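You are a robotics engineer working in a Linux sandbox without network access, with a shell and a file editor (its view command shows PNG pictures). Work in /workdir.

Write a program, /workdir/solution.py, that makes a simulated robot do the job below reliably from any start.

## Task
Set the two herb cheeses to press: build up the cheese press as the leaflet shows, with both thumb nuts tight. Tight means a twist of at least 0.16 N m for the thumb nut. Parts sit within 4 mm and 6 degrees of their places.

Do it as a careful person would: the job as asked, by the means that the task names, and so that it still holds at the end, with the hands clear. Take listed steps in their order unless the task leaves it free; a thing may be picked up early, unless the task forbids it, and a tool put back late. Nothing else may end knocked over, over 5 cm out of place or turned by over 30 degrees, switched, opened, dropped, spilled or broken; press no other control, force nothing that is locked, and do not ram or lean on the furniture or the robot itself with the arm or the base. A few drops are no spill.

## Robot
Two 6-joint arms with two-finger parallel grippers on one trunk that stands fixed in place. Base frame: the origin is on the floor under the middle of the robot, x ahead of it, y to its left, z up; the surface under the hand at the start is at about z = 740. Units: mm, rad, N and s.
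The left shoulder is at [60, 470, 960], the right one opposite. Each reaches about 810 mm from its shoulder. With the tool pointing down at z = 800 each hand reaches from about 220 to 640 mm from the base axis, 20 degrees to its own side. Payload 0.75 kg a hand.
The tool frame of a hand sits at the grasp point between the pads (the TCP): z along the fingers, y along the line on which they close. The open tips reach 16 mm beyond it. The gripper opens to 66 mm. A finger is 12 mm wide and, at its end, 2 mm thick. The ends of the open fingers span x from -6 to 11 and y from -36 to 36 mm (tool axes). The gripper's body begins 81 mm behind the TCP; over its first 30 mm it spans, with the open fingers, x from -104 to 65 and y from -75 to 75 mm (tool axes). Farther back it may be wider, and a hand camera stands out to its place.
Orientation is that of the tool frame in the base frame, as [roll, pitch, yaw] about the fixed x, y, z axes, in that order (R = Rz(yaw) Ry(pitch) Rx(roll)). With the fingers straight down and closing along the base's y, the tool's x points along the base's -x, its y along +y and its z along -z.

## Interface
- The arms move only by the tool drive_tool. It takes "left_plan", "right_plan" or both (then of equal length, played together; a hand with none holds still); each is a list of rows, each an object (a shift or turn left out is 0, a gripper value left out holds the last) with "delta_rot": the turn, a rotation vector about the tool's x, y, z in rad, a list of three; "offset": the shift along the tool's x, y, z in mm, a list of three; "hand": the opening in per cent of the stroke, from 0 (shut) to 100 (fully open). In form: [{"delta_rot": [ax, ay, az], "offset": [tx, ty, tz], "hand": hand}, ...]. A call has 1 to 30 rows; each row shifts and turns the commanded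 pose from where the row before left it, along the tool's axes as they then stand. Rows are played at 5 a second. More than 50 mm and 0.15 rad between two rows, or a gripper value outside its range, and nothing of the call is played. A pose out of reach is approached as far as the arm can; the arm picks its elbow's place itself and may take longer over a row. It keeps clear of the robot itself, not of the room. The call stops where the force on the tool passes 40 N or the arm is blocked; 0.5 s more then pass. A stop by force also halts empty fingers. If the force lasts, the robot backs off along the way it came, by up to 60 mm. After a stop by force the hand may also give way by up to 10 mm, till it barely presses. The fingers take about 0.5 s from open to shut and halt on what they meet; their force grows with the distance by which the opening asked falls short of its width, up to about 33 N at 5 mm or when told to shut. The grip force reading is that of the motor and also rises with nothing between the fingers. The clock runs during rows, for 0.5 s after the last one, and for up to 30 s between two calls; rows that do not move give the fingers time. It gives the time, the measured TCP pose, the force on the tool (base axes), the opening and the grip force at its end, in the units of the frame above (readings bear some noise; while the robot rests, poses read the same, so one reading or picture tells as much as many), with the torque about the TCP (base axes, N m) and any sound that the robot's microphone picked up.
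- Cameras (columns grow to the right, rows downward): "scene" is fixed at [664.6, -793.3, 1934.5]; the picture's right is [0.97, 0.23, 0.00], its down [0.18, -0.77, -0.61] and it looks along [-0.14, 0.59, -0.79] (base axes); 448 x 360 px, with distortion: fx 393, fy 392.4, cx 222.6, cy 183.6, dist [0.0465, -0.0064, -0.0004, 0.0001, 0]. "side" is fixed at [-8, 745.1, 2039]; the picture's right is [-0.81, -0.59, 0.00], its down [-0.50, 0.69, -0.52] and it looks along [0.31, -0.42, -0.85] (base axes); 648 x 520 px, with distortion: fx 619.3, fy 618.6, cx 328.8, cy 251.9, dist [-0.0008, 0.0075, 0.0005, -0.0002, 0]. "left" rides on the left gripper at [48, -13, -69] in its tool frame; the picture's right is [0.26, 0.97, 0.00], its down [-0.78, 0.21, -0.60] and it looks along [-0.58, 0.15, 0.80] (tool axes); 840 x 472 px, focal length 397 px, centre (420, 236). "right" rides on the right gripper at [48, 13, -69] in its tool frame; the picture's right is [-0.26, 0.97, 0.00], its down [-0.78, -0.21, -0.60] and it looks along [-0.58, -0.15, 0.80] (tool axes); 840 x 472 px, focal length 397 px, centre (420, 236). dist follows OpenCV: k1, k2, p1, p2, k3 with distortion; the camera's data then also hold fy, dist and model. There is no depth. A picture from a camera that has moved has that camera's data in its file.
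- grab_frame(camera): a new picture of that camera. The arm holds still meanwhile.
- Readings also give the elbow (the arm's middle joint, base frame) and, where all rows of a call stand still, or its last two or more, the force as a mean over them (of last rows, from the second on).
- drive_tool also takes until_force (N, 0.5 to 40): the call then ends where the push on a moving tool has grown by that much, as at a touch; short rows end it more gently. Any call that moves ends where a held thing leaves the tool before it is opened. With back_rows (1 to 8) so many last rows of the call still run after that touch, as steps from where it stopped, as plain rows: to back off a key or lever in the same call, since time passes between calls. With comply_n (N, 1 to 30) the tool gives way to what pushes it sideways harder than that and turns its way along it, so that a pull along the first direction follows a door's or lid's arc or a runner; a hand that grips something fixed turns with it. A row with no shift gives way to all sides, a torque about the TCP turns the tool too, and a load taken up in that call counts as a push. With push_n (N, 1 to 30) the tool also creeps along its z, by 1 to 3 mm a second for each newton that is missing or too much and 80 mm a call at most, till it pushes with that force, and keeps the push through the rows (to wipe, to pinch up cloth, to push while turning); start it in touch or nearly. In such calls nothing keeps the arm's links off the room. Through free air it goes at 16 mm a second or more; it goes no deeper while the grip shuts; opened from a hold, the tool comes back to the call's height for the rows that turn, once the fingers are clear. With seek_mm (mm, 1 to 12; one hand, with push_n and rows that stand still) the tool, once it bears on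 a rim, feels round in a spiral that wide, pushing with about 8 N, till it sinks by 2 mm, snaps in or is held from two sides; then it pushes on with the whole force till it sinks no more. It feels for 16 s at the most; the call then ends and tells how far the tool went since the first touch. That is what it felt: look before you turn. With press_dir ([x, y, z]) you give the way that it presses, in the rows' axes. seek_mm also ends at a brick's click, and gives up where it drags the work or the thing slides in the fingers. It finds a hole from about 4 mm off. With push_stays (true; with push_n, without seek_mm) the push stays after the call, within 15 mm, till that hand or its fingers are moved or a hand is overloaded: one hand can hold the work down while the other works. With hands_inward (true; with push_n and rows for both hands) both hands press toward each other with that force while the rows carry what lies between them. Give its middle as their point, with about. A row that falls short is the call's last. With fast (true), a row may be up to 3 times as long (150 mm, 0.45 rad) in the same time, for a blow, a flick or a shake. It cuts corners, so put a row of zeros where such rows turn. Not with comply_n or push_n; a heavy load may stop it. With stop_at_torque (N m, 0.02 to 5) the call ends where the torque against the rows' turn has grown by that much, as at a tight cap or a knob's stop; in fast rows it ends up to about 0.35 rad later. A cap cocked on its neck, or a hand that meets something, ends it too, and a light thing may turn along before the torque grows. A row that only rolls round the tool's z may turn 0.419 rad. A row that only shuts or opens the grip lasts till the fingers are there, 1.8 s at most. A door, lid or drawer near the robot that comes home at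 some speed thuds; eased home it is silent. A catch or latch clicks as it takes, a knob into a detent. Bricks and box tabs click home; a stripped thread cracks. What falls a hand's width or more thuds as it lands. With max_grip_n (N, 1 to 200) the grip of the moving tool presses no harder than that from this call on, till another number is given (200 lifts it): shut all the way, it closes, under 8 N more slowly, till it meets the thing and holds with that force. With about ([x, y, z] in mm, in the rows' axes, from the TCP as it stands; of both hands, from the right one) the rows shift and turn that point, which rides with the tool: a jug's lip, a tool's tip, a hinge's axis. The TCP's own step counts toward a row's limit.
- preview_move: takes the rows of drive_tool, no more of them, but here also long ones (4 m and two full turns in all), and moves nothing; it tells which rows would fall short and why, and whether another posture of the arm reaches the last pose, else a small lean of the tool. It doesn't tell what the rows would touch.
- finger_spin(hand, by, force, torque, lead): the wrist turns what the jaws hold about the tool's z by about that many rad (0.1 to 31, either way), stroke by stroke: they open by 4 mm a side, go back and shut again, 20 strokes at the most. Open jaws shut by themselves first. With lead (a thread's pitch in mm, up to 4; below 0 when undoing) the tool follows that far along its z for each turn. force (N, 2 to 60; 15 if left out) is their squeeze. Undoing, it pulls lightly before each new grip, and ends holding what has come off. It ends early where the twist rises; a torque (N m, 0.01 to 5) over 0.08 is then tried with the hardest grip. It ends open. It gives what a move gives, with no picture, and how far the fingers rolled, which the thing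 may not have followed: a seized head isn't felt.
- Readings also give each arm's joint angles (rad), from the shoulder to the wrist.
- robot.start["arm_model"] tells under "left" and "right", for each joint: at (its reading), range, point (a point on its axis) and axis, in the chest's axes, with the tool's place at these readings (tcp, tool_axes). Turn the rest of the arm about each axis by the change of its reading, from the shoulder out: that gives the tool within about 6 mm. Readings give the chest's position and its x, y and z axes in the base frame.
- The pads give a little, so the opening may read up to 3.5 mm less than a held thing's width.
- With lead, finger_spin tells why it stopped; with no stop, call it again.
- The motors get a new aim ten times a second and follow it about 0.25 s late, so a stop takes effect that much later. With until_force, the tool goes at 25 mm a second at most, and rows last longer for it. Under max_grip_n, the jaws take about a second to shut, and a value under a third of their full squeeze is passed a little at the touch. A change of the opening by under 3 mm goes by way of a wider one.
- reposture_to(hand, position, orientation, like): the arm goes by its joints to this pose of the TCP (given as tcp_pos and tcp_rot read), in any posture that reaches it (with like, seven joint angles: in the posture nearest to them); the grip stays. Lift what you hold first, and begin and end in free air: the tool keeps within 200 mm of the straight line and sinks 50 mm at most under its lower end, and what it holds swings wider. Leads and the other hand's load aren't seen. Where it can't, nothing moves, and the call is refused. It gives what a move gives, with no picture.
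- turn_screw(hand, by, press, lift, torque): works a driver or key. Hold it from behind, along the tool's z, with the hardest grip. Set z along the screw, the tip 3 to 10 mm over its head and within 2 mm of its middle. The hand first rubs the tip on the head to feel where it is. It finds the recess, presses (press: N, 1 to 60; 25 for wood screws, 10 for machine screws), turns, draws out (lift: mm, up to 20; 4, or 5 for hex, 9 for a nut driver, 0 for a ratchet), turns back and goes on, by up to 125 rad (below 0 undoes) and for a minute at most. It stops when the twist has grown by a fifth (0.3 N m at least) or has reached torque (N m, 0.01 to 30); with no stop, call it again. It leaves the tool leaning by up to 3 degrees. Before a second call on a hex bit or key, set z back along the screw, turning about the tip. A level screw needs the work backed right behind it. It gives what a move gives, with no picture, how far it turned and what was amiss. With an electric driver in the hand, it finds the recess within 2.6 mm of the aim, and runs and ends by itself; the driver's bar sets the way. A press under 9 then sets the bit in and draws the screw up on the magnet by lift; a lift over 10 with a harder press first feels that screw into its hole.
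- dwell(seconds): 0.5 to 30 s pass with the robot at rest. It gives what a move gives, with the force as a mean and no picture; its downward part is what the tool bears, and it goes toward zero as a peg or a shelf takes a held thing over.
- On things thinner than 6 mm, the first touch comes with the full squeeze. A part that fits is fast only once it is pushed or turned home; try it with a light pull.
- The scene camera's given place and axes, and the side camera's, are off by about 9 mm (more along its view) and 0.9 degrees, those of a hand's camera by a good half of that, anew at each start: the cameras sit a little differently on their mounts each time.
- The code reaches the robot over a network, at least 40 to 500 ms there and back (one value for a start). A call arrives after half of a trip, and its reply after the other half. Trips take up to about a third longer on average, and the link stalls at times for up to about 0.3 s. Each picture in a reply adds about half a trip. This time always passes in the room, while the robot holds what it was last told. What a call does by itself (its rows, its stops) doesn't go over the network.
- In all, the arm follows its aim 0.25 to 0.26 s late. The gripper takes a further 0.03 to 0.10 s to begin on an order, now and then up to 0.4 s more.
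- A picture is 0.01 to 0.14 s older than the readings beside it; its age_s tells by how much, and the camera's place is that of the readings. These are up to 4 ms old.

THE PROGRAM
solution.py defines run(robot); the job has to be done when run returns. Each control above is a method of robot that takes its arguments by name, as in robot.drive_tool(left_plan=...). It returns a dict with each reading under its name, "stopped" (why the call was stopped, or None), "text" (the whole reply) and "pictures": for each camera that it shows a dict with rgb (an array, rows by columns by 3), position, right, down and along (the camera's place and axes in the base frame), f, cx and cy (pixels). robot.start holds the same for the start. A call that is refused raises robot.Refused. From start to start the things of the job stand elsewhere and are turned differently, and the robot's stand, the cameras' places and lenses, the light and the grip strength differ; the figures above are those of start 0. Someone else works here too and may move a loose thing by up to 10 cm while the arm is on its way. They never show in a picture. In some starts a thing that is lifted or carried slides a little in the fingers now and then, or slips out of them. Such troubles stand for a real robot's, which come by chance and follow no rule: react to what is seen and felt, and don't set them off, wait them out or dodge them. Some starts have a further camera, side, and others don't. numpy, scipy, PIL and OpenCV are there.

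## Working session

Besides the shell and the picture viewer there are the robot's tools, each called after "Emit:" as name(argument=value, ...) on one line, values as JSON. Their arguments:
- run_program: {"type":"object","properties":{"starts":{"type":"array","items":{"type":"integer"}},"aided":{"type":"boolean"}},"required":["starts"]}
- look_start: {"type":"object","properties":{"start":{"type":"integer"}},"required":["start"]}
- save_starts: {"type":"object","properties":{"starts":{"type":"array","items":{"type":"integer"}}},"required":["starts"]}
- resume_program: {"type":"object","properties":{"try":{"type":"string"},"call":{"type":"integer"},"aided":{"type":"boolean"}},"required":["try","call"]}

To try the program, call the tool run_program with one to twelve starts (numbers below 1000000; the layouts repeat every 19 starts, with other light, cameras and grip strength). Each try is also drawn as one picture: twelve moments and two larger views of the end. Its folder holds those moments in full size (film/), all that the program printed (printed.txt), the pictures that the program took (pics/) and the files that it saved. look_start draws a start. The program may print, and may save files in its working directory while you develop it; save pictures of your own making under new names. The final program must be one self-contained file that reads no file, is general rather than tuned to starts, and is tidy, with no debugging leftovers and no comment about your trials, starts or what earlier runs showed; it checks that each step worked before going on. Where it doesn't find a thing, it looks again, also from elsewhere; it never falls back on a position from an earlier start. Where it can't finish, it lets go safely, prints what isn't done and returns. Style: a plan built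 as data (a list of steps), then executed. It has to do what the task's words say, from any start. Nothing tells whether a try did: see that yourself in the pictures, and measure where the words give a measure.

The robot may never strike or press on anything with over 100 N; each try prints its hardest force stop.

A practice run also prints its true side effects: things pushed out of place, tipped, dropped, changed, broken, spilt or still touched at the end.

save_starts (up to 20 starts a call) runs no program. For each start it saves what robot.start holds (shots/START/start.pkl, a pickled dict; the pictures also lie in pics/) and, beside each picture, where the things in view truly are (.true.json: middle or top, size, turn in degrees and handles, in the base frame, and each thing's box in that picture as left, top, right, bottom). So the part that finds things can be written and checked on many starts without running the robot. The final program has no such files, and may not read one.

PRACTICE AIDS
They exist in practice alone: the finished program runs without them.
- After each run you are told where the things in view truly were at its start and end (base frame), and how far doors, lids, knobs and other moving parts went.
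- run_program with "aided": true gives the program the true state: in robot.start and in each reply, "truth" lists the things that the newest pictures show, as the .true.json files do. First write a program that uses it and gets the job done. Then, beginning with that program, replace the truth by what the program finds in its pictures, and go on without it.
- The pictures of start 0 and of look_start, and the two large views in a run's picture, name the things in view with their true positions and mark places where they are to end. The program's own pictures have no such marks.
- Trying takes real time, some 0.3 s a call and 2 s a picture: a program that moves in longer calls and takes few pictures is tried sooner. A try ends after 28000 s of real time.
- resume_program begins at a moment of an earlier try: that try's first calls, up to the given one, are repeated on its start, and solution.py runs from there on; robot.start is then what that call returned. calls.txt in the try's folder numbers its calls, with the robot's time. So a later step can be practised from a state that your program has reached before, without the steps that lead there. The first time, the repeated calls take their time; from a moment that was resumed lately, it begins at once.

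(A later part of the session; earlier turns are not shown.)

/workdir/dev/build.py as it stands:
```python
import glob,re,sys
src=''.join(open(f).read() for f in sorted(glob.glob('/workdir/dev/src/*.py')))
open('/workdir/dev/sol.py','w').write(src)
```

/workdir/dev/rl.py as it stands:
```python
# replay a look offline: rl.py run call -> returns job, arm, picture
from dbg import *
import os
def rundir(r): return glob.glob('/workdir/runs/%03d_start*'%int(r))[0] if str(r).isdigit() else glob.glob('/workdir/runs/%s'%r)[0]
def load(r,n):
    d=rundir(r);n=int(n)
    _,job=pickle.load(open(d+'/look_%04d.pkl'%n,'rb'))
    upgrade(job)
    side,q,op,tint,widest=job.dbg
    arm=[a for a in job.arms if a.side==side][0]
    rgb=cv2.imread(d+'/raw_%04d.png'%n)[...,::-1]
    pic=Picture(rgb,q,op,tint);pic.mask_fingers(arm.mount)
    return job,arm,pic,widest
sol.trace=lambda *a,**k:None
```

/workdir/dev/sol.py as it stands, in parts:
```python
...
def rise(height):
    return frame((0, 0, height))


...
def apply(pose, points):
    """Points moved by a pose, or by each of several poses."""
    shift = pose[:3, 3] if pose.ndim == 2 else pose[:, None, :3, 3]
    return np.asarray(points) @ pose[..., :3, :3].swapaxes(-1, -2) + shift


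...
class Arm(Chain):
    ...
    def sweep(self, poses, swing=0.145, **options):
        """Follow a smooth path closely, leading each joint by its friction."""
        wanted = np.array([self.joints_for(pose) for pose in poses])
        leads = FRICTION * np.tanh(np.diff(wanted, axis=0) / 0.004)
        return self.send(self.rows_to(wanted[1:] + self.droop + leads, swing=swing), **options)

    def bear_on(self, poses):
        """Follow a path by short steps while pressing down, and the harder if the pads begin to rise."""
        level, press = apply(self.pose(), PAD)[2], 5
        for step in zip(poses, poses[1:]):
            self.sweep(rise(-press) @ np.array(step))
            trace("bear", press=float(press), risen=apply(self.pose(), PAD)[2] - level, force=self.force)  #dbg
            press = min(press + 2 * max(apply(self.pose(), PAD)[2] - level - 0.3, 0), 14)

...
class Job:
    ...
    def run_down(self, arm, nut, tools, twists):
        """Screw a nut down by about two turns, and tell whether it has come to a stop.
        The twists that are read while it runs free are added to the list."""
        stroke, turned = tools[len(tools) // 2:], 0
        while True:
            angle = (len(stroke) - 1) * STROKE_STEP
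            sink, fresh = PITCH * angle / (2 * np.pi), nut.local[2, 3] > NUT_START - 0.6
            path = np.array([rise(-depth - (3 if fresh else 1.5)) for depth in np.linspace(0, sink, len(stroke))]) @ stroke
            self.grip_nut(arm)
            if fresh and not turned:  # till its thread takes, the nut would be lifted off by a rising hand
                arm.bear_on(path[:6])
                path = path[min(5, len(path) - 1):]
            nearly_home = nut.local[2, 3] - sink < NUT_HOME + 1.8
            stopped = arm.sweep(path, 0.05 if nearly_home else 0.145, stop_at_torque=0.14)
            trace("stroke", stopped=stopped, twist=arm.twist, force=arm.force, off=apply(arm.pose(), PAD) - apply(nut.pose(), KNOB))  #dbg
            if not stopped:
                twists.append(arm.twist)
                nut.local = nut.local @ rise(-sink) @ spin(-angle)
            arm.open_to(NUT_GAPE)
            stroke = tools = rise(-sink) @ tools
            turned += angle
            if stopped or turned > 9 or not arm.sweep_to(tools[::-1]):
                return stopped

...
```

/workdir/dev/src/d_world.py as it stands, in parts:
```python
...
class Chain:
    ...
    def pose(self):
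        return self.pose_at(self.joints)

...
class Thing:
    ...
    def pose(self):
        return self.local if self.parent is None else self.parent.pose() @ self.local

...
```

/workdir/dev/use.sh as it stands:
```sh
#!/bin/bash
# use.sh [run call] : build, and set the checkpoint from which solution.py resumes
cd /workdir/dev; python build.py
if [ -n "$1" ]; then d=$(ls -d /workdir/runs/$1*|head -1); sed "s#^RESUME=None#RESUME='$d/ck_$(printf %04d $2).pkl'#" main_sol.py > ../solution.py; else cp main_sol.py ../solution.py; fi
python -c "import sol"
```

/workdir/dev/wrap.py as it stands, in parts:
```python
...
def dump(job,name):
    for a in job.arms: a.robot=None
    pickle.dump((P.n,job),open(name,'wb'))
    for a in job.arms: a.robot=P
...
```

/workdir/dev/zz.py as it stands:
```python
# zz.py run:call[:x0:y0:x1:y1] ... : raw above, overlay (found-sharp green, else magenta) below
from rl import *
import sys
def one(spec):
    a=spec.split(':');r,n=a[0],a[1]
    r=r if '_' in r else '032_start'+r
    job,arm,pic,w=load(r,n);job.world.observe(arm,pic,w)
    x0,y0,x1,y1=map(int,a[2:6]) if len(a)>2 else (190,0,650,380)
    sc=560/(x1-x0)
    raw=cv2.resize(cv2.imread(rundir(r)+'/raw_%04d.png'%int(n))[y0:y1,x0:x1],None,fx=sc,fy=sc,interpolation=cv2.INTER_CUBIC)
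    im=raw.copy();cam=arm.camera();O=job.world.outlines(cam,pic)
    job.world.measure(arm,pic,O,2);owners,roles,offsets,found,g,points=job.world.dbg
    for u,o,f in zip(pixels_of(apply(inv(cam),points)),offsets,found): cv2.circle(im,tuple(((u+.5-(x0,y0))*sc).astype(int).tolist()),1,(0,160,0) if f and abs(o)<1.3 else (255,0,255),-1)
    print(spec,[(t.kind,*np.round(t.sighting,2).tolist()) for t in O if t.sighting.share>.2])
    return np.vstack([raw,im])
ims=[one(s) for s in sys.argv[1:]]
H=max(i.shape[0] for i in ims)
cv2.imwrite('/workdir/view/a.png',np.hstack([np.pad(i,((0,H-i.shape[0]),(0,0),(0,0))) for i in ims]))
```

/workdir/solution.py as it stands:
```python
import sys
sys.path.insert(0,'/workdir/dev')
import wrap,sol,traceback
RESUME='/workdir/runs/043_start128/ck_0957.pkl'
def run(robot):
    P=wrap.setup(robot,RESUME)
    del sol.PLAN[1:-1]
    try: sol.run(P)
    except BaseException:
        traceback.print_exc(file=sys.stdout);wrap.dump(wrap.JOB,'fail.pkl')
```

```bash
cd /workdir/dev; python - <<'E'
import sys; sys.path.insert(0,'/workdir/dev'); from edit import *
sub('f_arm',
("""        level, press = apply(self.pose(), PAD)[2], 5
""","""        level, press = apply(self.pose(), PAD)[2], 3
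"""),("level - 0.3, 0), 14)","level, 0), 10)"),
("while pressing down, and the harder","while pressing down further, and the harder"))
sub('g_job',
("""        stroke, turned = tools[len(tools) // 2:], 0
""","""        level = apply(arm.pose(), PAD)[2] - apply(tools[0], PAD)[2]
        stroke, turned, stopped = rise(level) @ tools[len(tools) // 2:], 0, False
"""),
("""                arm.bear_on(path[:6])
                path = path[min(5, len(path) - 1):]
            nearly_home = nut.local[2, 3] - sink < NUT_HOME + 1.8
            stopped = arm.sweep(path, 0.05 if nearly_home else 0.145, stop_at_torque=0.14)
""","""                arm.bear_on(path)
            else:
                nearly_home = nut.local[2, 3] - sink < NUT_HOME + 1.8
                stopped = arm.sweep(path, 0.05 if nearly_home else 0.145, stop_at_torque=0.14)
"""))
E
./use.sh 043_start128 957; sed -i 's/#EXTRA/del sol.PLAN[1:-1]; P.limit=P.n+32/' ../solution.py; grep -n "def locate" -B32 -A48 src/d_world.py
```

```text
576-                 for blob, level in blobs for fall in (0, *FALLS.get(kind, ()))]
577-        return [guess for guess in found if guess[0] > 0.5 and self.is_new(kind, guess[1])]
578-
579-    def depth_of(self, points):
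580-        """How far the points lie inside of the table or of the press's base."""
581-        base = self.loose("base")[0]
582-        local, plate = apply(inv(base.pose()), points), base.prisms[0]
583-        return np.maximum(-local[..., 2], np.minimum(plate.high - local[..., 2], (
584-            plate.rim[:, :2].max(0) - abs(local[..., :2])).min(-1)))
585-
586-    def home_in(self, thing, pictures):
587-        """Move a thing to the pose nearby in which it suits all pictures at once, by a narrowing random search."""
588-        random, covariance, colour = np.random.default_rng(0), np.diag(LEANING ** 2), KINDS[thing.kind].colour
589-        for slack in np.geomspace(6, 1.3, 4):
590-            outlines = [(picture, outline) for picture in pictures
591-                        if (outline := self.outlines(picture.camera, picture).get(thing))]
592-            for _ in range(3 if outlines else 0):
593-                pose, middle = thing.pose(), thing.middle()
594-                steps, merits = random.multivariate_normal(np.zeros(6), covariance, 500), []
595-                motions = np.tile(np.eye(4), (len(steps), 1, 1))
596-                motions[:, :3, :3] = Rotation.from_rotvec(steps[:, 3:]).as_matrix()
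597-                motions[:, :3, 3] = steps[:, :3] + middle - motions[:, :3, :3] @ middle
598-                for picture, (points, normals, roles, _) in outlines:
599-                    across = in_picture(picture.camera, apply(pose, points), normals @ pose[:3, :3].T)[1]
600-                    pixels = pixels_of(apply(inv(picture.camera) @ motions @ pose, points))
601-                    merits.append(nearness(picture.edge_distances, pixels, across, slack)
602-                                  + (roles > BORE) * contrast(picture.labels, colour, pixels, across, slack + 1))
603-                sunk = self.depth_of(apply(motions @ pose, thing.vertices()[::3])).max(1)
604-                best = steps[np.argsort(0.03 * np.maximum(sunk, 1) - np.hstack(merits).mean(1))[:30]]
605-                thing.local = frame(best.mean(0)[:3]) @ about(middle, best.mean(0)[3:]) @ pose
606-                covariance = 0.85 * np.cov(best.T) + 0.3 * covariance
607-
608:    def locate(self, kind, views, hints=()):
609-        """A missing part in the pose that suits some pictures best, not yet entered; None if no pose does."""
610-        pictures, poses = [picture for _, picture in views], list(hints)
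611-        guesses = [guess for picture in pictures for guess in self.guesses(kind, picture, hints)]
612-        for _, pose in sorted(guesses, key=lambda guess: -guess[0]):
613-            if all(norm((pose - other)[:3, 3]) > 15 or norm((pose - other)[:3, 2]) > 0.4 for other in poses):
614-                poses.append(pose)
615-        start, found = self.snapshot(), []
616-        without = self.review(views, Thing(kind))
617-        self.restore(start)
618-        for pose in poses[:len(hints) + 8]:
619-            thing = Thing(kind)
620-            self.put(thing, pose, SEATED)
621-            self.home_in(thing, pictures)
622-            rest = settled(kind, thing.pose())
623-            self.put(thing, rest if gap_to(thing, rest) < 2.5 else thing.pose(), SEATED)
624-            gain = self.review(views, thing) - without
625-            trace("guess", start=pose[:3, 3], at=thing.middle(), axis=thing.pose()[:3, 2], sighting=thing.sighting, gain=gain)  #dbg
626-            self.restore(start)
627-            share, sharp, _, distinct, tally = thing.sighting
628-            plausible = self.depth_of(apply(thing.pose(), thing.vertices())).max() < 3 and self.is_new(kind, thing.pose())
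629-            if plausible and share > 0.8 and sharp > 0.45 and distinct > 0.55 and tally > 15 and gain > 0:
630-                found.append(thing)
631-        return max(found, key=lambda thing: thing.sighting.tally, default=None)
```

Emit:
resume_program(try="043_start128", call=957, aided=true)

```text
start 128: the program ran to its end; ended at 1698 s after 33 calls; force stops 0; side effects: none; picture: runs/046_start128/film.png
truly, at the start (base frame, mm): cheese press base middle [497.0, -17.0, 830.0], turned -94.0 degrees; whey tray middle [341.0, 217.0, 751.0], turned -81.0 degrees; draining grid middle [658.0, 172.0, 757.0], turned 92.0 degrees; pressing bar middle [686.0, -440.0, 748.0], turned -2.0 degrees; cheese mould middle [572.0, 414.0, 770.0], turned -35.0 degrees; herb cheese middle [321.0, -349.0, 763.0], turned 146.0 degrees; wooden follower middle [661.0, -254.0, 760.0], turned 162.0 degrees; press spring middle [272.0, -136.0, 758.0], turned -90.0 degrees; brass washer middle [317.0, -492.0, 743.0], turned -69.0 degrees; cheese mould middle [463.0, 320.0, 770.0], turned -17.0 degrees; herb cheese middle [375.0, -47.0, 763.0], turned 126.0 degrees; wooden follower middle [559.0, -575.0, 760.0], turned 73.0 degrees; press spring middle [277.0, -497.0, 758.0], turned 2.0 degrees; brass washer middle [565.0, -275.0, 743.0], turned 150.0 degrees; thumb nut middle [639.0, -106.0, 749.0], turned 96.0 degrees; thumb nut middle [464.0, -456.0, 749.0], turned 121.0 degrees
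truly, at the end (base frame, mm): cheese press base middle [497.0, -17.0, 830.0], turned -94.0 degrees; whey tray middle [497.0, -17.0, 764.0], turned 86.0 degrees; draining grid middle [496.0, -17.0, 774.0], turned 86.0 degrees; pressing bar middle [497.0, -18.0, 860.0], turned 86.0 degrees; cheese mould middle [500.0, 25.0, 792.0], turned -145.0 degrees; wooden follower middle [501.0, 26.0, 832.0], turned -169.0 degrees; press spring middle [489.0, -122.0, 886.0], turned -142.0 degrees; brass washer middle [504.0, 88.0, 907.0], turned 175.0 degrees; cheese mould middle [494.0, -59.0, 792.0], turned 133.0 degrees; wooden follower middle [494.0, -60.0, 832.0], turned -14.0 degrees; press spring middle [503.0, 88.0, 886.0], turned -128.0 degrees; brass washer middle [490.0, -122.0, 907.0], turned 163.0 degrees; thumb nut middle [504.0, 87.0, 926.0], turned 91.0 degrees; thumb nut middle [490.0, -122.0, 920.0], turned 165.0 degrees; leaflet middle [842.0, -37.0, 873.0], turned -86.0 degrees; cheese slate middle [450.0, -290.0, 744.0], turned -90.0 degrees
Traceback (most recent call last):
  File "solution.py", line 8, in run
    try: sol.run(P)
         ~~~~~~~^^^
  File "/workdir/dev/sol.py", line 2377, in run
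    while to_do and persevere(job, to_do[0]):
                    ~~~~~~~~~^^^^^^^^^^^^^^^
  File "/workdir/dev/sol.py", line 2362, in persevere
    if step.action(job, *step.details):
       ~~~~~~~~~~~^^^^^^^^^^^^^^^^^^^^
  File "/workdir/dev/sol.py", line 2260, in tighten
    stopped = self.run_down(arm, nut, tools, twists)
  File "/workdir/dev/sol.py", line 2232, in run_down
    self.grip_nut(arm)
    ~~~~~~~~~~~~~^^^^^
  File "/workdir/dev/sol.py", line 2219, in grip_nut
    arm.shut(200)
    ~~~~~~~~^^^^^
  File "/workdir/dev/sol.py", line 1567, in shut
    self.send([jaws(0), {}], max_grip_n=force)
    ~~~~~~~~~^^^^^^^^^^^^^^^^^^^^^^^^^^^^^^^^^
  File "/workdir/dev/sol.py", line 1525, in send
    reply = self.robot.drive_tool(**{f"{self.side}_plan": rows[first:first + 30]}, **options)
  File "/workdir/dev/wrap.py", line 14, in g
    if s.n>s.limit or time.time()>s.t0+MAXT: raise KeyboardInterrupt('budget')
                                             ^^^^^^^^^^^^^^^^^^^^^^^^^^^^^^^^^
KeyboardInterrupt: budget
```

```bash
cd /workdir/runs/046_start128; grep -E " (bear|stroke|arc|plan|placed|seat|SOUND) " trace.txt | cut -c1-150 | tail -32; grep lower trace.txt | tail -1; cd /workdir/dev; python zz.py 043_start120:534 043_start120:536 043_start120:538
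```

```text
957 arc arm=left n=20 tilt=12.00
971 bear press=3.00 risen=-0.14 force=[1.60 -0.70 4.80]
972 bear press=3.00 risen=-0.07 force=[-1.70 1.00 1.10]
973 bear press=3.00 risen=-0.12 force=[-4.40 3.30 1.00]
974 bear press=3.00 risen=-0.36 force=[-4.70 2.90 1.00]
975 bear press=3.00 risen=-0.35 force=[-3.60 3.70 0.90]
976 bear press=3.00 risen=-0.47 force=[-3.40 2.80 1.70]
977 bear press=3.00 risen=-0.52 force=[-5.10 3.00 1.70]
978 bear press=3.00 risen=-0.64 force=[-5.50 3.70 0.50]
979 bear press=3.00 risen=-0.51 force=[-3.20 2.20 0.90]
979 stroke stopped=False twist=0.07 force=[-3.20 2.20 0.90] off=[0.35 0.47 -1.99]
984 stroke stopped=False twist=0.08 force=[-3.40 3.40 1.00] off=[-0.38 -0.78 0.21]
988 stroke stopped=False twist=0.05 force=[-5.40 4.20 1.10] off=[-0.44 -1.22 0.17]
969 lower height=-1.59 astray=0.39 force=[5.60 -4.50 0.70]Traceback (most recent call last):
  File "/workdir/dev/zz.py", line 16, in <module>
    ims=[one(s) for s in sys.argv[1:]]
         ~~~^^^
  File "/workdir/dev/zz.py", line 7, in one
    job,arm,pic,w=load(r,n);job.world.observe(arm,pic,w)
                  ~~~~^^^^^
  File "/workdir/dev/rl.py", line 7, in load
    _,job=pickle.load(open(d+'/look_%04d.pkl'%n,'rb'))
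                      ~~~~^^^^^^^^^^^^^^^^^^^^^^^^^^^
FileNotFoundError: [Errno 2] No such file or directory: '/workdir/runs/043_start120/look_0534.pkl'
```

```bash
cd /workdir/dev; grep -n "def is_new" -A14 src/d_world.py; ls /workdir/runs/043_start120/look_05[345]*; sed -n 85,149p src/b_shapes.py; grep -n "class Thing" -A75 src/d_world.py
```

```text
550:    def is_new(self, kind, pose):
551-        return not any(overlap(kind, pose, thing.kind, thing.pose()) for thing in self.things
552-                       if thing.kind == kind or thing.parent is None and not thing.pinned)
553-
554-    def levels_at(self, camera, blob):
555-        """The heights above the table at which something that shows as this blob may lie."""
556-        levels = {0, 18}
557-        for thing in self.in_view(camera):
558-            for prism in thing.prisms:
559-                top = apply(thing.pose(), prism.vertices)[:, 2].max()
560-                spot = apply(inv(thing.pose()), on_level(camera, blob, top + 5).mean(0))
561-                if top > TABLE + 30 and prism.role is None and prism.distance(spot) < 12:
562-                    levels.add(round(top - TABLE))
563-        return levels
564-
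/workdir/runs/043_start120/look_0533.pkl
/workdir/runs/043_start120/look_0535.pkl
/workdir/runs/043_start120/look_0538.pkl
/workdir/runs/043_start120/look_0541.pkl
/workdir/runs/043_start120/look_0543.pkl
/workdir/runs/043_start120/look_0545.pkl
/workdir/runs/043_start120/look_0547.pkl
/workdir/runs/043_start120/look_0549.pkl
/workdir/runs/043_start120/look_0551.pkl
/workdir/runs/043_start120/look_0554.pkl
/workdir/runs/043_start120/look_0557.pkl
            if self.cavity:
                blocked &= np.maximum(self.cavity.distance(eye + rays * enter[:, None]),
                                      self.cavity.distance(eye + rays)) > 0.5
            hidden[hidden] = blocked
        return hidden


ROD_X, ROD_TOP = 105.0, 181.0
RING_X = 43.0
SIDES_OF_PRESS = (-1, 1)

# Each kind has its origin under its middle. `turns` is the order of its symmetry, 0 if round.
Kind = namedtuple("Kind", "count colour turns prisms")
KINDS = {
    "base": Kind(1, "pale", 2, [Prism(oblong(250, 120, 12), 9.8, 13, 1.6)] + [
        Prism(circle(4, (side * ROD_X, 0)), 18, ROD_TOP, 1.8, role=FAINT) for side in SIDES_OF_PRESS]),
    "tray": Kind(1, "pale", 2, [Prism(oblong(170, 90, 8), 0, 22, 1.2, [oblong(164, 84, 5)], floor=4)]),
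    "grid": Kind(1, "blue", 2, [Prism(oblong(160, 80, 10), 0, 4.5, 0.8), Prism(oblong(8, 30, 2), 4, 34, 1.2)] + [
        Prism(circle(35, (side * RING_X, 0)), 4, 11, role=FAINT) for side in SIDES_OF_PRESS]),
    "mould": Kind(2, "pale", 0, [Prism(circle(30), 0, 60, 0.2, [circle(27)], floor=3)]),
    "cheese": Kind(2, "pale", 0, [Prism(circle(25.5), 0, 46, 4)]),
    "follower": Kind(2, "tan", 0, [Prism(circle(26), 0, 12, 1.5), Prism(circle(13), 12, 40, 1.5)]),
    "bar": Kind(1, "tan", 2, [
        Prism(oblong(244, 32, 1), 0, 16, 0.8, [circle(5, (side * ROD_X, 0)) for side in SIDES_OF_PRESS])]),
    "spring": Kind(2, "blue", 0, [Prism(circle(8.7), 0, 36, 1.5)]),
    "washer": Kind(2, "tan", 0, [Prism(circle(12), 0, 6, 0.5, [circle(5)])]),
    "nut": Kind(2, "red", 0, [Prism(circle(15.2, lobe=0.75), 6, 18, 0.3, [circle(4.1)]), Prism(circle(11), 0, 6, 0.3)]),
    "slate": Kind(1, "dark", 2, [Prism(oblong(160, 75, 10), 0, 8, 0.8)]),
}
SUNK_CHEESE = [Prism(circle(22.3), 44, 46, 0.3, role=LIT)]  # in its mould, only the flat of its top is lit
FINISHED_PRESS = [Prism(oblong(244, 32, 1), 0, 128)] + [
    Prism(circle(16, (side * ROD_X, 0)), 0, 196) for side in SIDES_OF_PRESS]

# The angles in degrees by which a round part may come to rest tipped over, and the parts with like ends.
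FALLS = {"mould": (90, 180), "cheese": (90,), "follower": (115,), "spring": (90,), "nut": (90, 180)}
REVERSIBLE = ("cheese", "spring")


def at_rest(kind, fall=0):
    """The pose of a part that lies on the table, tipped by an angle, with its middle over the origin."""
    prisms, turn = KINDS[kind].prisms, frame(turn=(0, fall * DEG, 0))
    lowest = min(apply(turn, prism.vertices)[:, 2].min() for prism in prisms) if fall else 0
    return frame((*-apply(turn, prisms[0].middle)[:2], TABLE - lowest)) @ turn


def settled(kind, pose):
    """The pose in which a part comes to rest when it is let go just above the table."""
    fall = min((0, *FALLS.get(kind, ())), key=lambda fall: abs(fall * DEG - tilt_of(pose)))
    middle = apply(pose, KINDS[kind].prisms[0].middle)
    return frame(middle * (1, 1, 0), UP * bearing(pose[:2, 2 if fall % 180 else 0])) @ at_rest(kind, fall)


def tipped(pose):
    return tilt_of(pose) > 45 * DEG


def finger_pieces(opening):
    """The two fingers as convex sets of points in the tool frame."""
    tip = corners((-2, 7.8), (0, 2.2), (16.5,))
    waist = corners((-13.2, 14.2), (3, 15.7), (-15,))
    root = corners((-24, 20), (5, 28), (-45,))
    hub = np.vstack([corners((10, 16), (3, 30), (-28,)), corners((10, 22), (3, 55), (-40, -58))])
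    pieces = [np.vstack([tip, waist]), np.vstack([waist, root]), hub]
    return [(piece + (0, opening / 2, 0)) * (1, sign, 1) for sign in (1, -1) for piece in pieces]

207:class Thing:
208-    """A part. Its parent is None in the room, its support once it is fitted, an arm while it is held.
209-    It is sure once it has been made out from several sides; a pinned one is never struck off."""
210-
211-    def __init__(self, kind):
212-        self.kind, self.prisms = kind, KINDS[kind].prisms
213-        self.local, self.parent, self.place = None, None, np.zeros(3)
214-        self.sighting, self.evidence, self.sure, self.pinned = UNSEEN, 0.0, False, False
215-
216-    def pose(self):
217-        return self.local if self.parent is None else self.parent.pose() @ self.local
218-
219-    def middle(self):
220-        return apply(self.pose(), self.prisms[0].middle)
221-
222-    def vertices(self):
223-        return np.vstack([prism.vertices for prism in self.prisms])
224-
225-    def distance_from_footprint(self, other):
226-        """How far another thing's middle lies outside of the ground that this one covers."""
227-        body = self.prisms[0]
228-        return body.distance(apply(inv(self.pose()), other.middle()) * (1, 1, 0) + body.middle)
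229-
230-    def shift(self, step):
231-        self.local = nudged(self.local, step)
232-
233-    def turn_half_a_lobe(self):
234-        self.local = self.local @ spin(np.pi / 8)
235-
236-    def seen(self):
237-        """Whether the last picture showed it where it is thought to be."""
238-        return self.sighting.share > 0.04 and self.sighting.sharp > (0.35 if self.sighting.coloured > 0.6 else 0.6)
239-
240-
241-class World:
242-    """One Kalman filter over the arms' errors and the poses of all things, fed by their outlines."""
243-
244-    def __init__(self, arms):
245-        self.arms, self.things = arms, []
246-        self.covariance = None
247-        self.forget()
248-
249-    def forget(self):
250-        self.things = []
251-        self.covariance = block_diag(*(arm.prior() for arm in self.arms))
252-
253-    def block(self, member):
254-        if member in self.arms:
255-            start = Chain.SIZE * self.arms.index(member)
256-            return slice(start, start + Chain.SIZE)
257-        start = Chain.SIZE * len(self.arms) + 6 * self.things.index(member)
258-        return slice(start, start + 6)
259-
260-    def drop(self, thing):
261-        block = self.block(thing)
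262-        self.covariance = np.delete(np.delete(self.covariance, block, 0), block, 1)
263-        self.things.remove(thing)
264-
265-    def put(self, thing, pose, spread, parent=None, pivot=None):
266-        """Enter a thing at a pose, in place of what was known of it."""
267-        if thing in self.things:
268-            self.drop(thing)
269-        thing.parent, thing.local = parent, pose if parent is None else inv(parent.pose()) @ pose
270-        sunk = thing.kind == "cheese" and parent not in self.arms and any(
271-            other.kind == "mould" and overlap(thing.kind, pose, other.kind, other.pose()) for other in self.things)
272-        thing.prisms = SUNK_CHEESE if sunk else KINDS[thing.kind].prisms
273-        self.things.append(thing)
274-        self.covariance = np.pad(self.covariance, (0, 6))
275-        self.doubt(thing, spread, pivot)
276-
277-    def doubt(self, thing, spread, pivot=None):
278-        """Add uncertainty to a thing's pose, in its parent's axes; turns are about the pivot."""
279-        root = np.diag(np.array(spread, float))
280-        if pivot is not None:
281-            root[:3, 3:] = cross(root[3:, 3:], thing.local[:3, 3] - pivot).T
282-        self.covariance[self.block(thing), self.block(thing)] += root @ root.T
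```

```bash
cd /workdir/dev; grep -n "^def overlap" -A14 src/*.py; grep -n "overlap(" src/*.py; python zz.py 043_start120:533 043_start120:535 043_start120:538
```

```text
src/d_world.py:147:def overlap(kind, pose, other_kind, other_pose):
src/d_world.py-148-    """Whether two things of one colour would take up much the same room."""
src/d_world.py-149-    first, second = KINDS[kind].prisms[0], KINDS[other_kind].prisms[0]
src/d_world.py-150-    between = inv(pose) @ other_pose
src/d_world.py-151-    return KINDS[kind].colour == KINDS[other_kind].colour and min(
src/d_world.py-152-        first.distance(apply(between, second.middle)), second.distance(apply(inv(between), first.middle))) < 8
src/d_world.py-153-
src/d_world.py-154-
src/d_world.py-155-def turned_like(kind, pose, model):
src/d_world.py-156-    """Of the poses in which a part looks the same, the one whose heading is nearest to the model's."""
src/d_world.py-157-    angle = bearing((inv(pose) @ model)[:2, 0])
src/d_world.py-158-    return pose @ spin(np.pi * round(angle / np.pi) if KINDS[kind].turns else angle)
src/d_world.py-159-
src/d_world.py-160-
src/d_world.py-161-def gap_to(thing, place):
src/d_world.py:147:def overlap(kind, pose, other_kind, other_pose):
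src/d_world.py:271:            other.kind == "mould" and overlap(thing.kind, pose, other.kind, other.pose()) for other in self.things)
src/d_world.py:499:            rivals = [thing for thing in self.things if overlap(thing.kind, thing.pose(), kind, pose)]
src/d_world.py:516:                if worse in self.things and not worse.pinned and overlap(kind, better.pose(), kind, worse.pose()):
src/d_world.py:551:        return not any(overlap(kind, pose, thing.kind, thing.pose()) for thing in self.things
043_start120:533 [('nut', 0.71, 0.81, 1.0, 1.0, 30.8), ('washer', 1.0, 0.58, 1.0, 1.0, 6.35), ('washer', 0.89, 0.68, 1.0, 1.0, 16.95), ('bar', 0.97, 0.7, 1.0, 0.92, 55.8)]
043_start120:535 [('nut', 0.75, 0.71, 1.0, 1.0, 14.1), ('washer', 1.0, 0.71, 1.0, 1.0, 18.65), ('spring', 1.0, 0.86, 1.0, 1.0, 20.4), ('base', 0.59, 0.69, 1.0, 0.8, 20.6), ('slate', 0.66, 0.84, 0.76, 0.76, 15.4), ('nut', 0.71, 0.93, 1.0, 1.0, 23.95), ('tray', 0.67, 0.69, 0.72, 0.53, 27.3), ('mould', 0.51, 0.7, 0.51, 0.46, 2.65), ('mould', 0.33, 0.68, 1.0, 0.26, 11.6), ('follower', 0.58, 0.67, 0.72, 0.72, -0.2), ('follower', 0.62, 0.85, 0.56, 0.56, 0.6), ('bar', 0.58, 0.87, 1.0, 0.63, 51.15)]
043_start120:538 [('washer', 0.71, 0.64, 1.0, 0.88, 8.0), ('spring', 1.0, 0.87, 1.0, 1.0, 14.6), ('spring', 1.0, 0.73, 1.0, 1.0, 10.0), ('base', 0.32, 0.55, 1.0, 1.0, 9.2), ('slate', 0.84, 0.77, 0.95, 0.95, 32.8), ('bar', 1.0, 0.71, 1.0, 0.54, 58.8)]
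```

View /workdir/view/a.png

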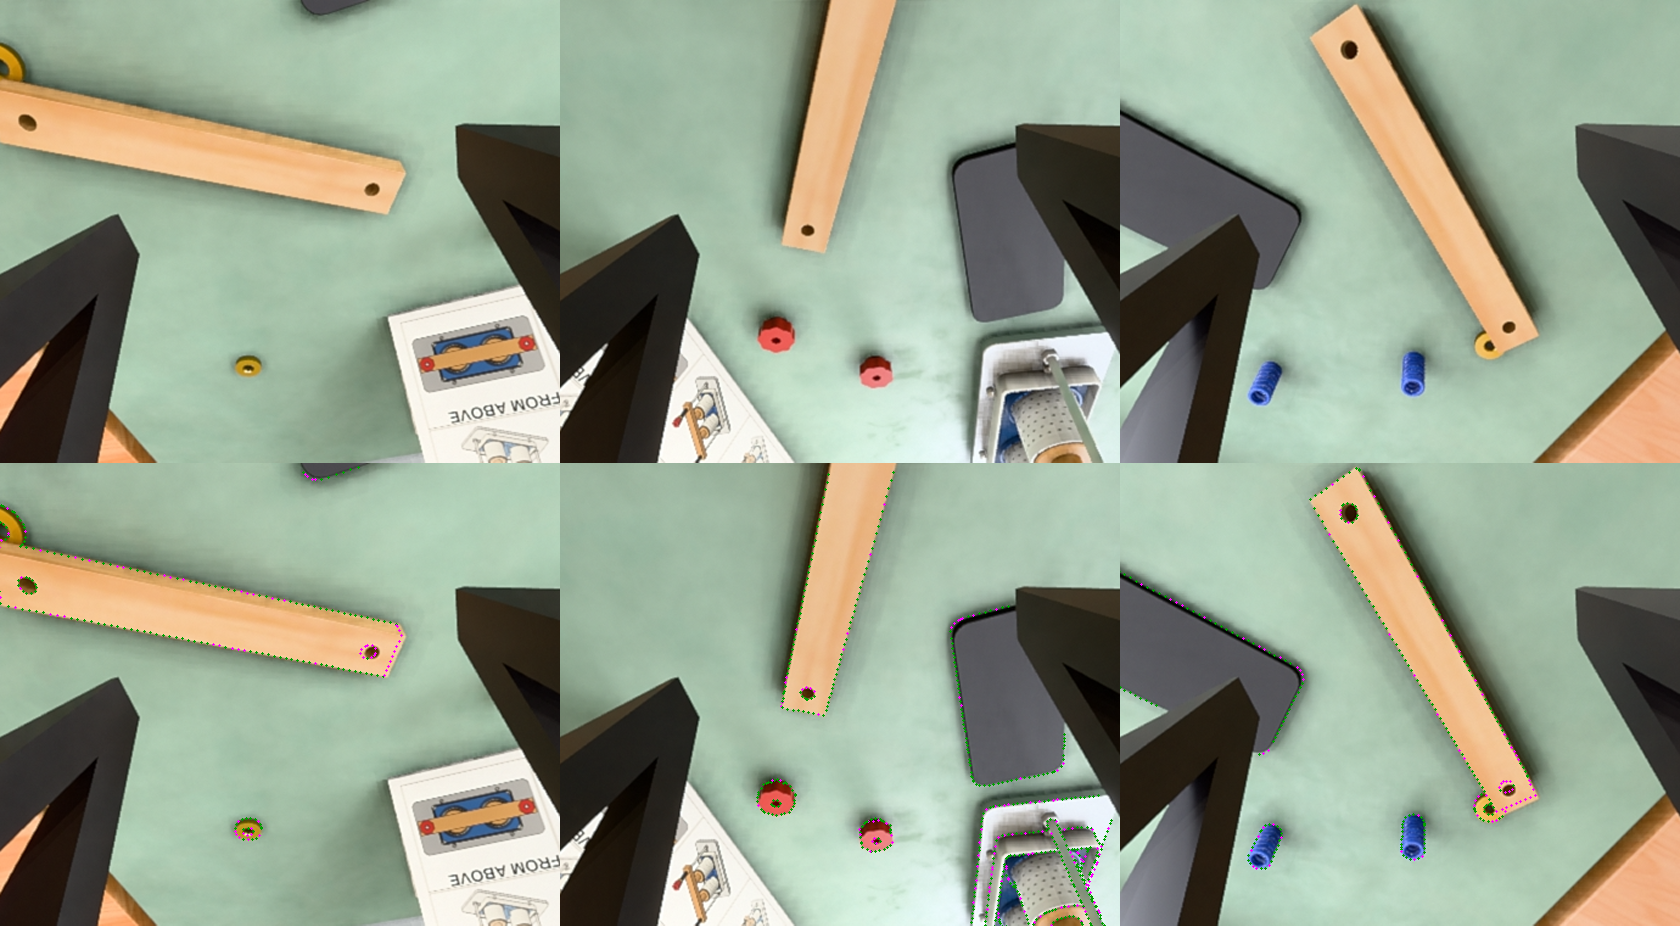

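```bash
cd /workdir/dev; sed -n 470,550p src/d_world.py; grep -n "def distance" -A8 src/b_shapes.py
```

```text
    def observe(self, arm, picture, widest=12):
        """Take in a picture: refine what is known, drop what is gone, add what is new."""
        arm.joints = picture.joints
        self.age(arm)
        self.allow_for_glare(arm.camera(), picture)
        knobs = [thing for thing in self.things if thing.kind == "nut" and norm((thing.pose() - arm.camera())[:3, 3]) < 280]
        for knob in knobs:
            self.doubt(knob, np.r_[0, 0, 0, 6 * DEG * knob.local[:3, 2]])
        before = self.snapshot()
        self.fit(arm, picture, widest)
        camera = arm.camera()
        knobs = [knob for knob in knobs if knob.sighting.share > 0.2 and knob.sighting.sharp < 0.6]
        if knobs:
            before, _ = self.second_guess(arm, picture, before, knobs, Thing.turn_half_a_lobe,
                                          lambda sighting: sighting.sharp, widest)
            self.fit(arm, picture, widest)
        suspects = self.suspects(camera, 0.8, 0.7)
        if suspects:
            before, shifted = self.second_guess(arm, picture, before, suspects, lambda thing: self.doubt(thing, SHIFTED),
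                                                lambda sighting: max(sighting.distinct + sighting.sharp, 1.1) / 2, 36)
            widest = 36 if shifted else widest
            self.fit(arm, picture, widest)
        doubtful = [thing for thing in self.suspects(camera, 0.65, 0.6) if not thing.pinned]
        gone = [thing for thing in doubtful if thing.sighting.share > 0.55 and (
            thing.sighting.coloured < 0.2 or thing.evidence < 1 and thing.sighting.distinct < 0.35)]
        new = []
        labels, free = self.unexplained(camera, picture, set(self.in_view(camera)) - set(doubtful))
        for score, pose, kind in self.discover(camera, labels, free):
            rivals = [thing for thing in self.things if overlap(thing.kind, thing.pose(), kind, pose)]
            if all(thing in doubtful and (thing.kind == kind or thing.evidence < 1 or thing in gone)
                   and score_of(thing.kind, thing.pose(), labels, camera) < score - 0.1 for thing in rivals):
                gone += [thing for thing in rivals if thing not in gone]
                new.append((kind, pose))
        if gone or new:
            self.restore(before)
            for thing in gone:
                self.drop(thing)
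            for kind, pose in new:
                self.put(Thing(kind), pose, PERCHED if kind == "cheese" else ON_TABLE)
            self.fit(arm, picture, max(widest, 18))
        picture.camera = arm.camera()
        for thing in self.things:
            thing.evidence += thing.sighting.share * (thing.sighting.sharp + thing.sighting.distinct - 1)
        for kind in KINDS:
            for better, worse in itertools.combinations(self.loose(kind), 2):
                if worse in self.things and not worse.pinned and overlap(kind, better.pose(), kind, worse.pose()):
                    self.drop(worse)

    def follow_slide(self, arm, picture, thing, looseness):
        """Allow for a held thing having slid in the fingers, and far if it does not suit the picture
        otherwise. One that hardly shows is left where it is."""
        before, trials = self.snapshot(), []
        for depth, spread in ((0, looseness), (0, 3), (5, 1), (10, 1), (15, 1)):
            thing.local = frame(-depth * arm.pose()[2, :3]) @ thing.local
            self.doubt(thing, IN_FINGERS * spread, FINGERTIP)
            start = self.snapshot()
            self.fit(arm, picture, 36)
            self.restore(before)
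            if not trials and thing.sighting.share < 0.075:
                return
            trials.append((thing.seen() * thing.sighting.sharp + 0.15 * (not trials), start))
            if trials[0][0] > 0.7:
                break
        self.restore(max(trials, key=lambda trial: trial[0])[1])

    def review(self, views, thing):
        """Fit earlier pictures again, pool the sightings of one thing in them, and return the tally of all things."""
        postures, sightings, tally = [arm.joints for arm in self.arms], [], 0
        for arm, picture in views:
            arm.joints = picture.joints
            self.age(arm)
            self.fit(arm, picture, 12)
            sightings.append(thing.sighting)
            tally += sum(other.sighting.tally for other in self.things)
        for arm, joints in zip(self.arms, postures):
            arm.joints = joints
        thing.sighting = pooled(sightings)
        return tally

    def is_new(self, kind, pose):
51:    def distance(self, points):
52-        """How far the points lie outside of the body, at least."""
53-        return (points @ self.SIDES.T - self.extent).max(-1)
54-
55-    def edges(self, eye):
56-        """Points of the outline seen from the eye, their outward normals, and which are not bores."""
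57-        facing = ((eye - self.rim) * self.convex_normals).sum(1) > 0
58-        core, along = self.rim - self.bevel * self.normals, cross(UP, self.normals)
59-        low, high = self.low + self.bevel, self.high - self.bevel
```

```bash
cd /workdir/dev; python - <<'E'
import sys; sys.path.insert(0,'/workdir/dev'); from edit import *
sub('d_world',
("def overlap(kind, pose, other_kind, other_pose):","def overlap(kind, pose, other_kind, other_pose, margin=8):"),
("first.middle))) < 8\n","first.middle))) < margin\n"),
("""        return not any(overlap(kind, pose, thing.kind, thing.pose()) for thing in self.things
                       if thing.kind == kind or thing.parent is None and not thing.pinned)
""","""        return not any(overlap(kind, pose, thing.kind, thing.pose(), 8 if thing.kind == kind else 0.5)
                       for thing in self.things if thing.kind == kind or thing.parent is None and not thing.pinned)
"""))
E
cat > mkck.py <<'E'
# mkck.py run call: make a checkpoint from the state before a look
from rl import *
import sys
d=rundir(sys.argv[1]);n=int(sys.argv[2])
_,job=pickle.load(open(d+'/look_%04d.pkl'%n,'rb'))
job.clutter=pickle.load(open(sorted(f for f in glob.glob(d+'/ck_*') if int(f[-8:-4])<n)[-1],'rb'))[1].clutter
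pickle.dump((n,job),open(d+'/ck_%04d.pkl'%n,'wb'))
E
python build.py; python mkck.py 043_start120 533; ./use.sh 043_start120 533; sed -i 's/#EXTRA/del sol.PLAN[16:]; del sol.PLAN[9:11]/' ../solution.py
```

```text
(no output)
```

Emit:
resume_program(try="043_start120", call=533, aided=true)

```text
start 120: the program ran to its end; ended at 1308 s after 312 calls; force stops 0; side effects: none; picture: runs/047_start120/film.png
truly, at the start (base frame, mm): cheese press base middle [449.0, -55.0, 830.0], turned -98.0 degrees; whey tray middle [356.0, 207.0, 751.0], turned 59.0 degrees; draining grid middle [516.0, 201.0, 757.0], turned -97.0 degrees; pressing bar middle [560.0, -498.0, 748.0], turned 91.0 degrees; cheese mould middle [433.0, 395.0, 770.0], turned 37.0 degrees; herb cheese middle [453.0, -337.0, 771.0], turned -39.0 degrees; wooden follower middle [608.0, -43.0, 760.0], turned -47.0 degrees; press spring middle [426.0, -499.0, 758.0], turned -121.0 degrees; brass washer middle [474.0, -541.0, 743.0], turned 31.0 degrees; cheese mould middle [674.0, 401.0, 770.0], turned -16.0 degrees; herb cheese middle [410.0, -578.0, 763.0], turned 1.0 degrees; wooden follower middle [470.0, -437.0, 760.0], turned 76.0 degrees; press spring middle [355.0, -403.0, 758.0], turned 72.0 degrees; brass washer middle [762.0, -490.0, 743.0], turned 1.0 degrees; thumb nut middle [592.0, -177.0, 749.0], turned -96.0 degrees; thumb nut middle [663.0, -252.0, 749.0], turned -180.0 degrees
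truly, at the end (base frame, mm): cheese press base middle [449.0, -55.0, 830.0], turned -98.0 degrees; whey tray middle [449.0, -56.0, 764.0], turned -98.0 degrees; draining grid middle [449.0, -54.0, 774.0], turned -98.0 degrees; pressing bar middle [449.0, -55.0, 860.0], turned -98.0 degrees; cheese mould middle [455.0, -11.0, 792.0], turned -134.0 degrees; herb cheese middle [443.0, -97.0, 789.0], turned 66.0 degrees; wooden follower middle [455.0, -13.0, 832.0], turned -65.0 degrees; press spring middle [462.0, 49.0, 886.0], turned 116.0 degrees; brass washer middle [434.0, -159.0, 907.0], turned 78.0 degrees; cheese mould middle [443.0, -96.0, 792.0], turned -67.0 degrees; herb cheese middle [454.0, -12.0, 789.0], turned -140.0 degrees; wooden follower middle [443.0, -96.0, 832.0], turned 106.0 degrees; press spring middle [433.0, -158.0, 886.0], turned 98.0 degrees; brass washer middle [464.0, 49.0, 907.0], turned 67.0 degrees; thumb nut middle [592.0, -177.0, 749.0], turned -96.0 degrees; thumb nut middle [663.0, -252.0, 749.0], turned -180.0 degrees
The cheeses are set to press.
```

```bash
cd /workdir/dev; sed -i '/trace("q"/d' src/f_arm.py; ./use.sh; sed -i 's/#EXTRA/wrap.inject(robot,0.22,tip=0.25)/' ../solution.py
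```

```text
(no output)
```

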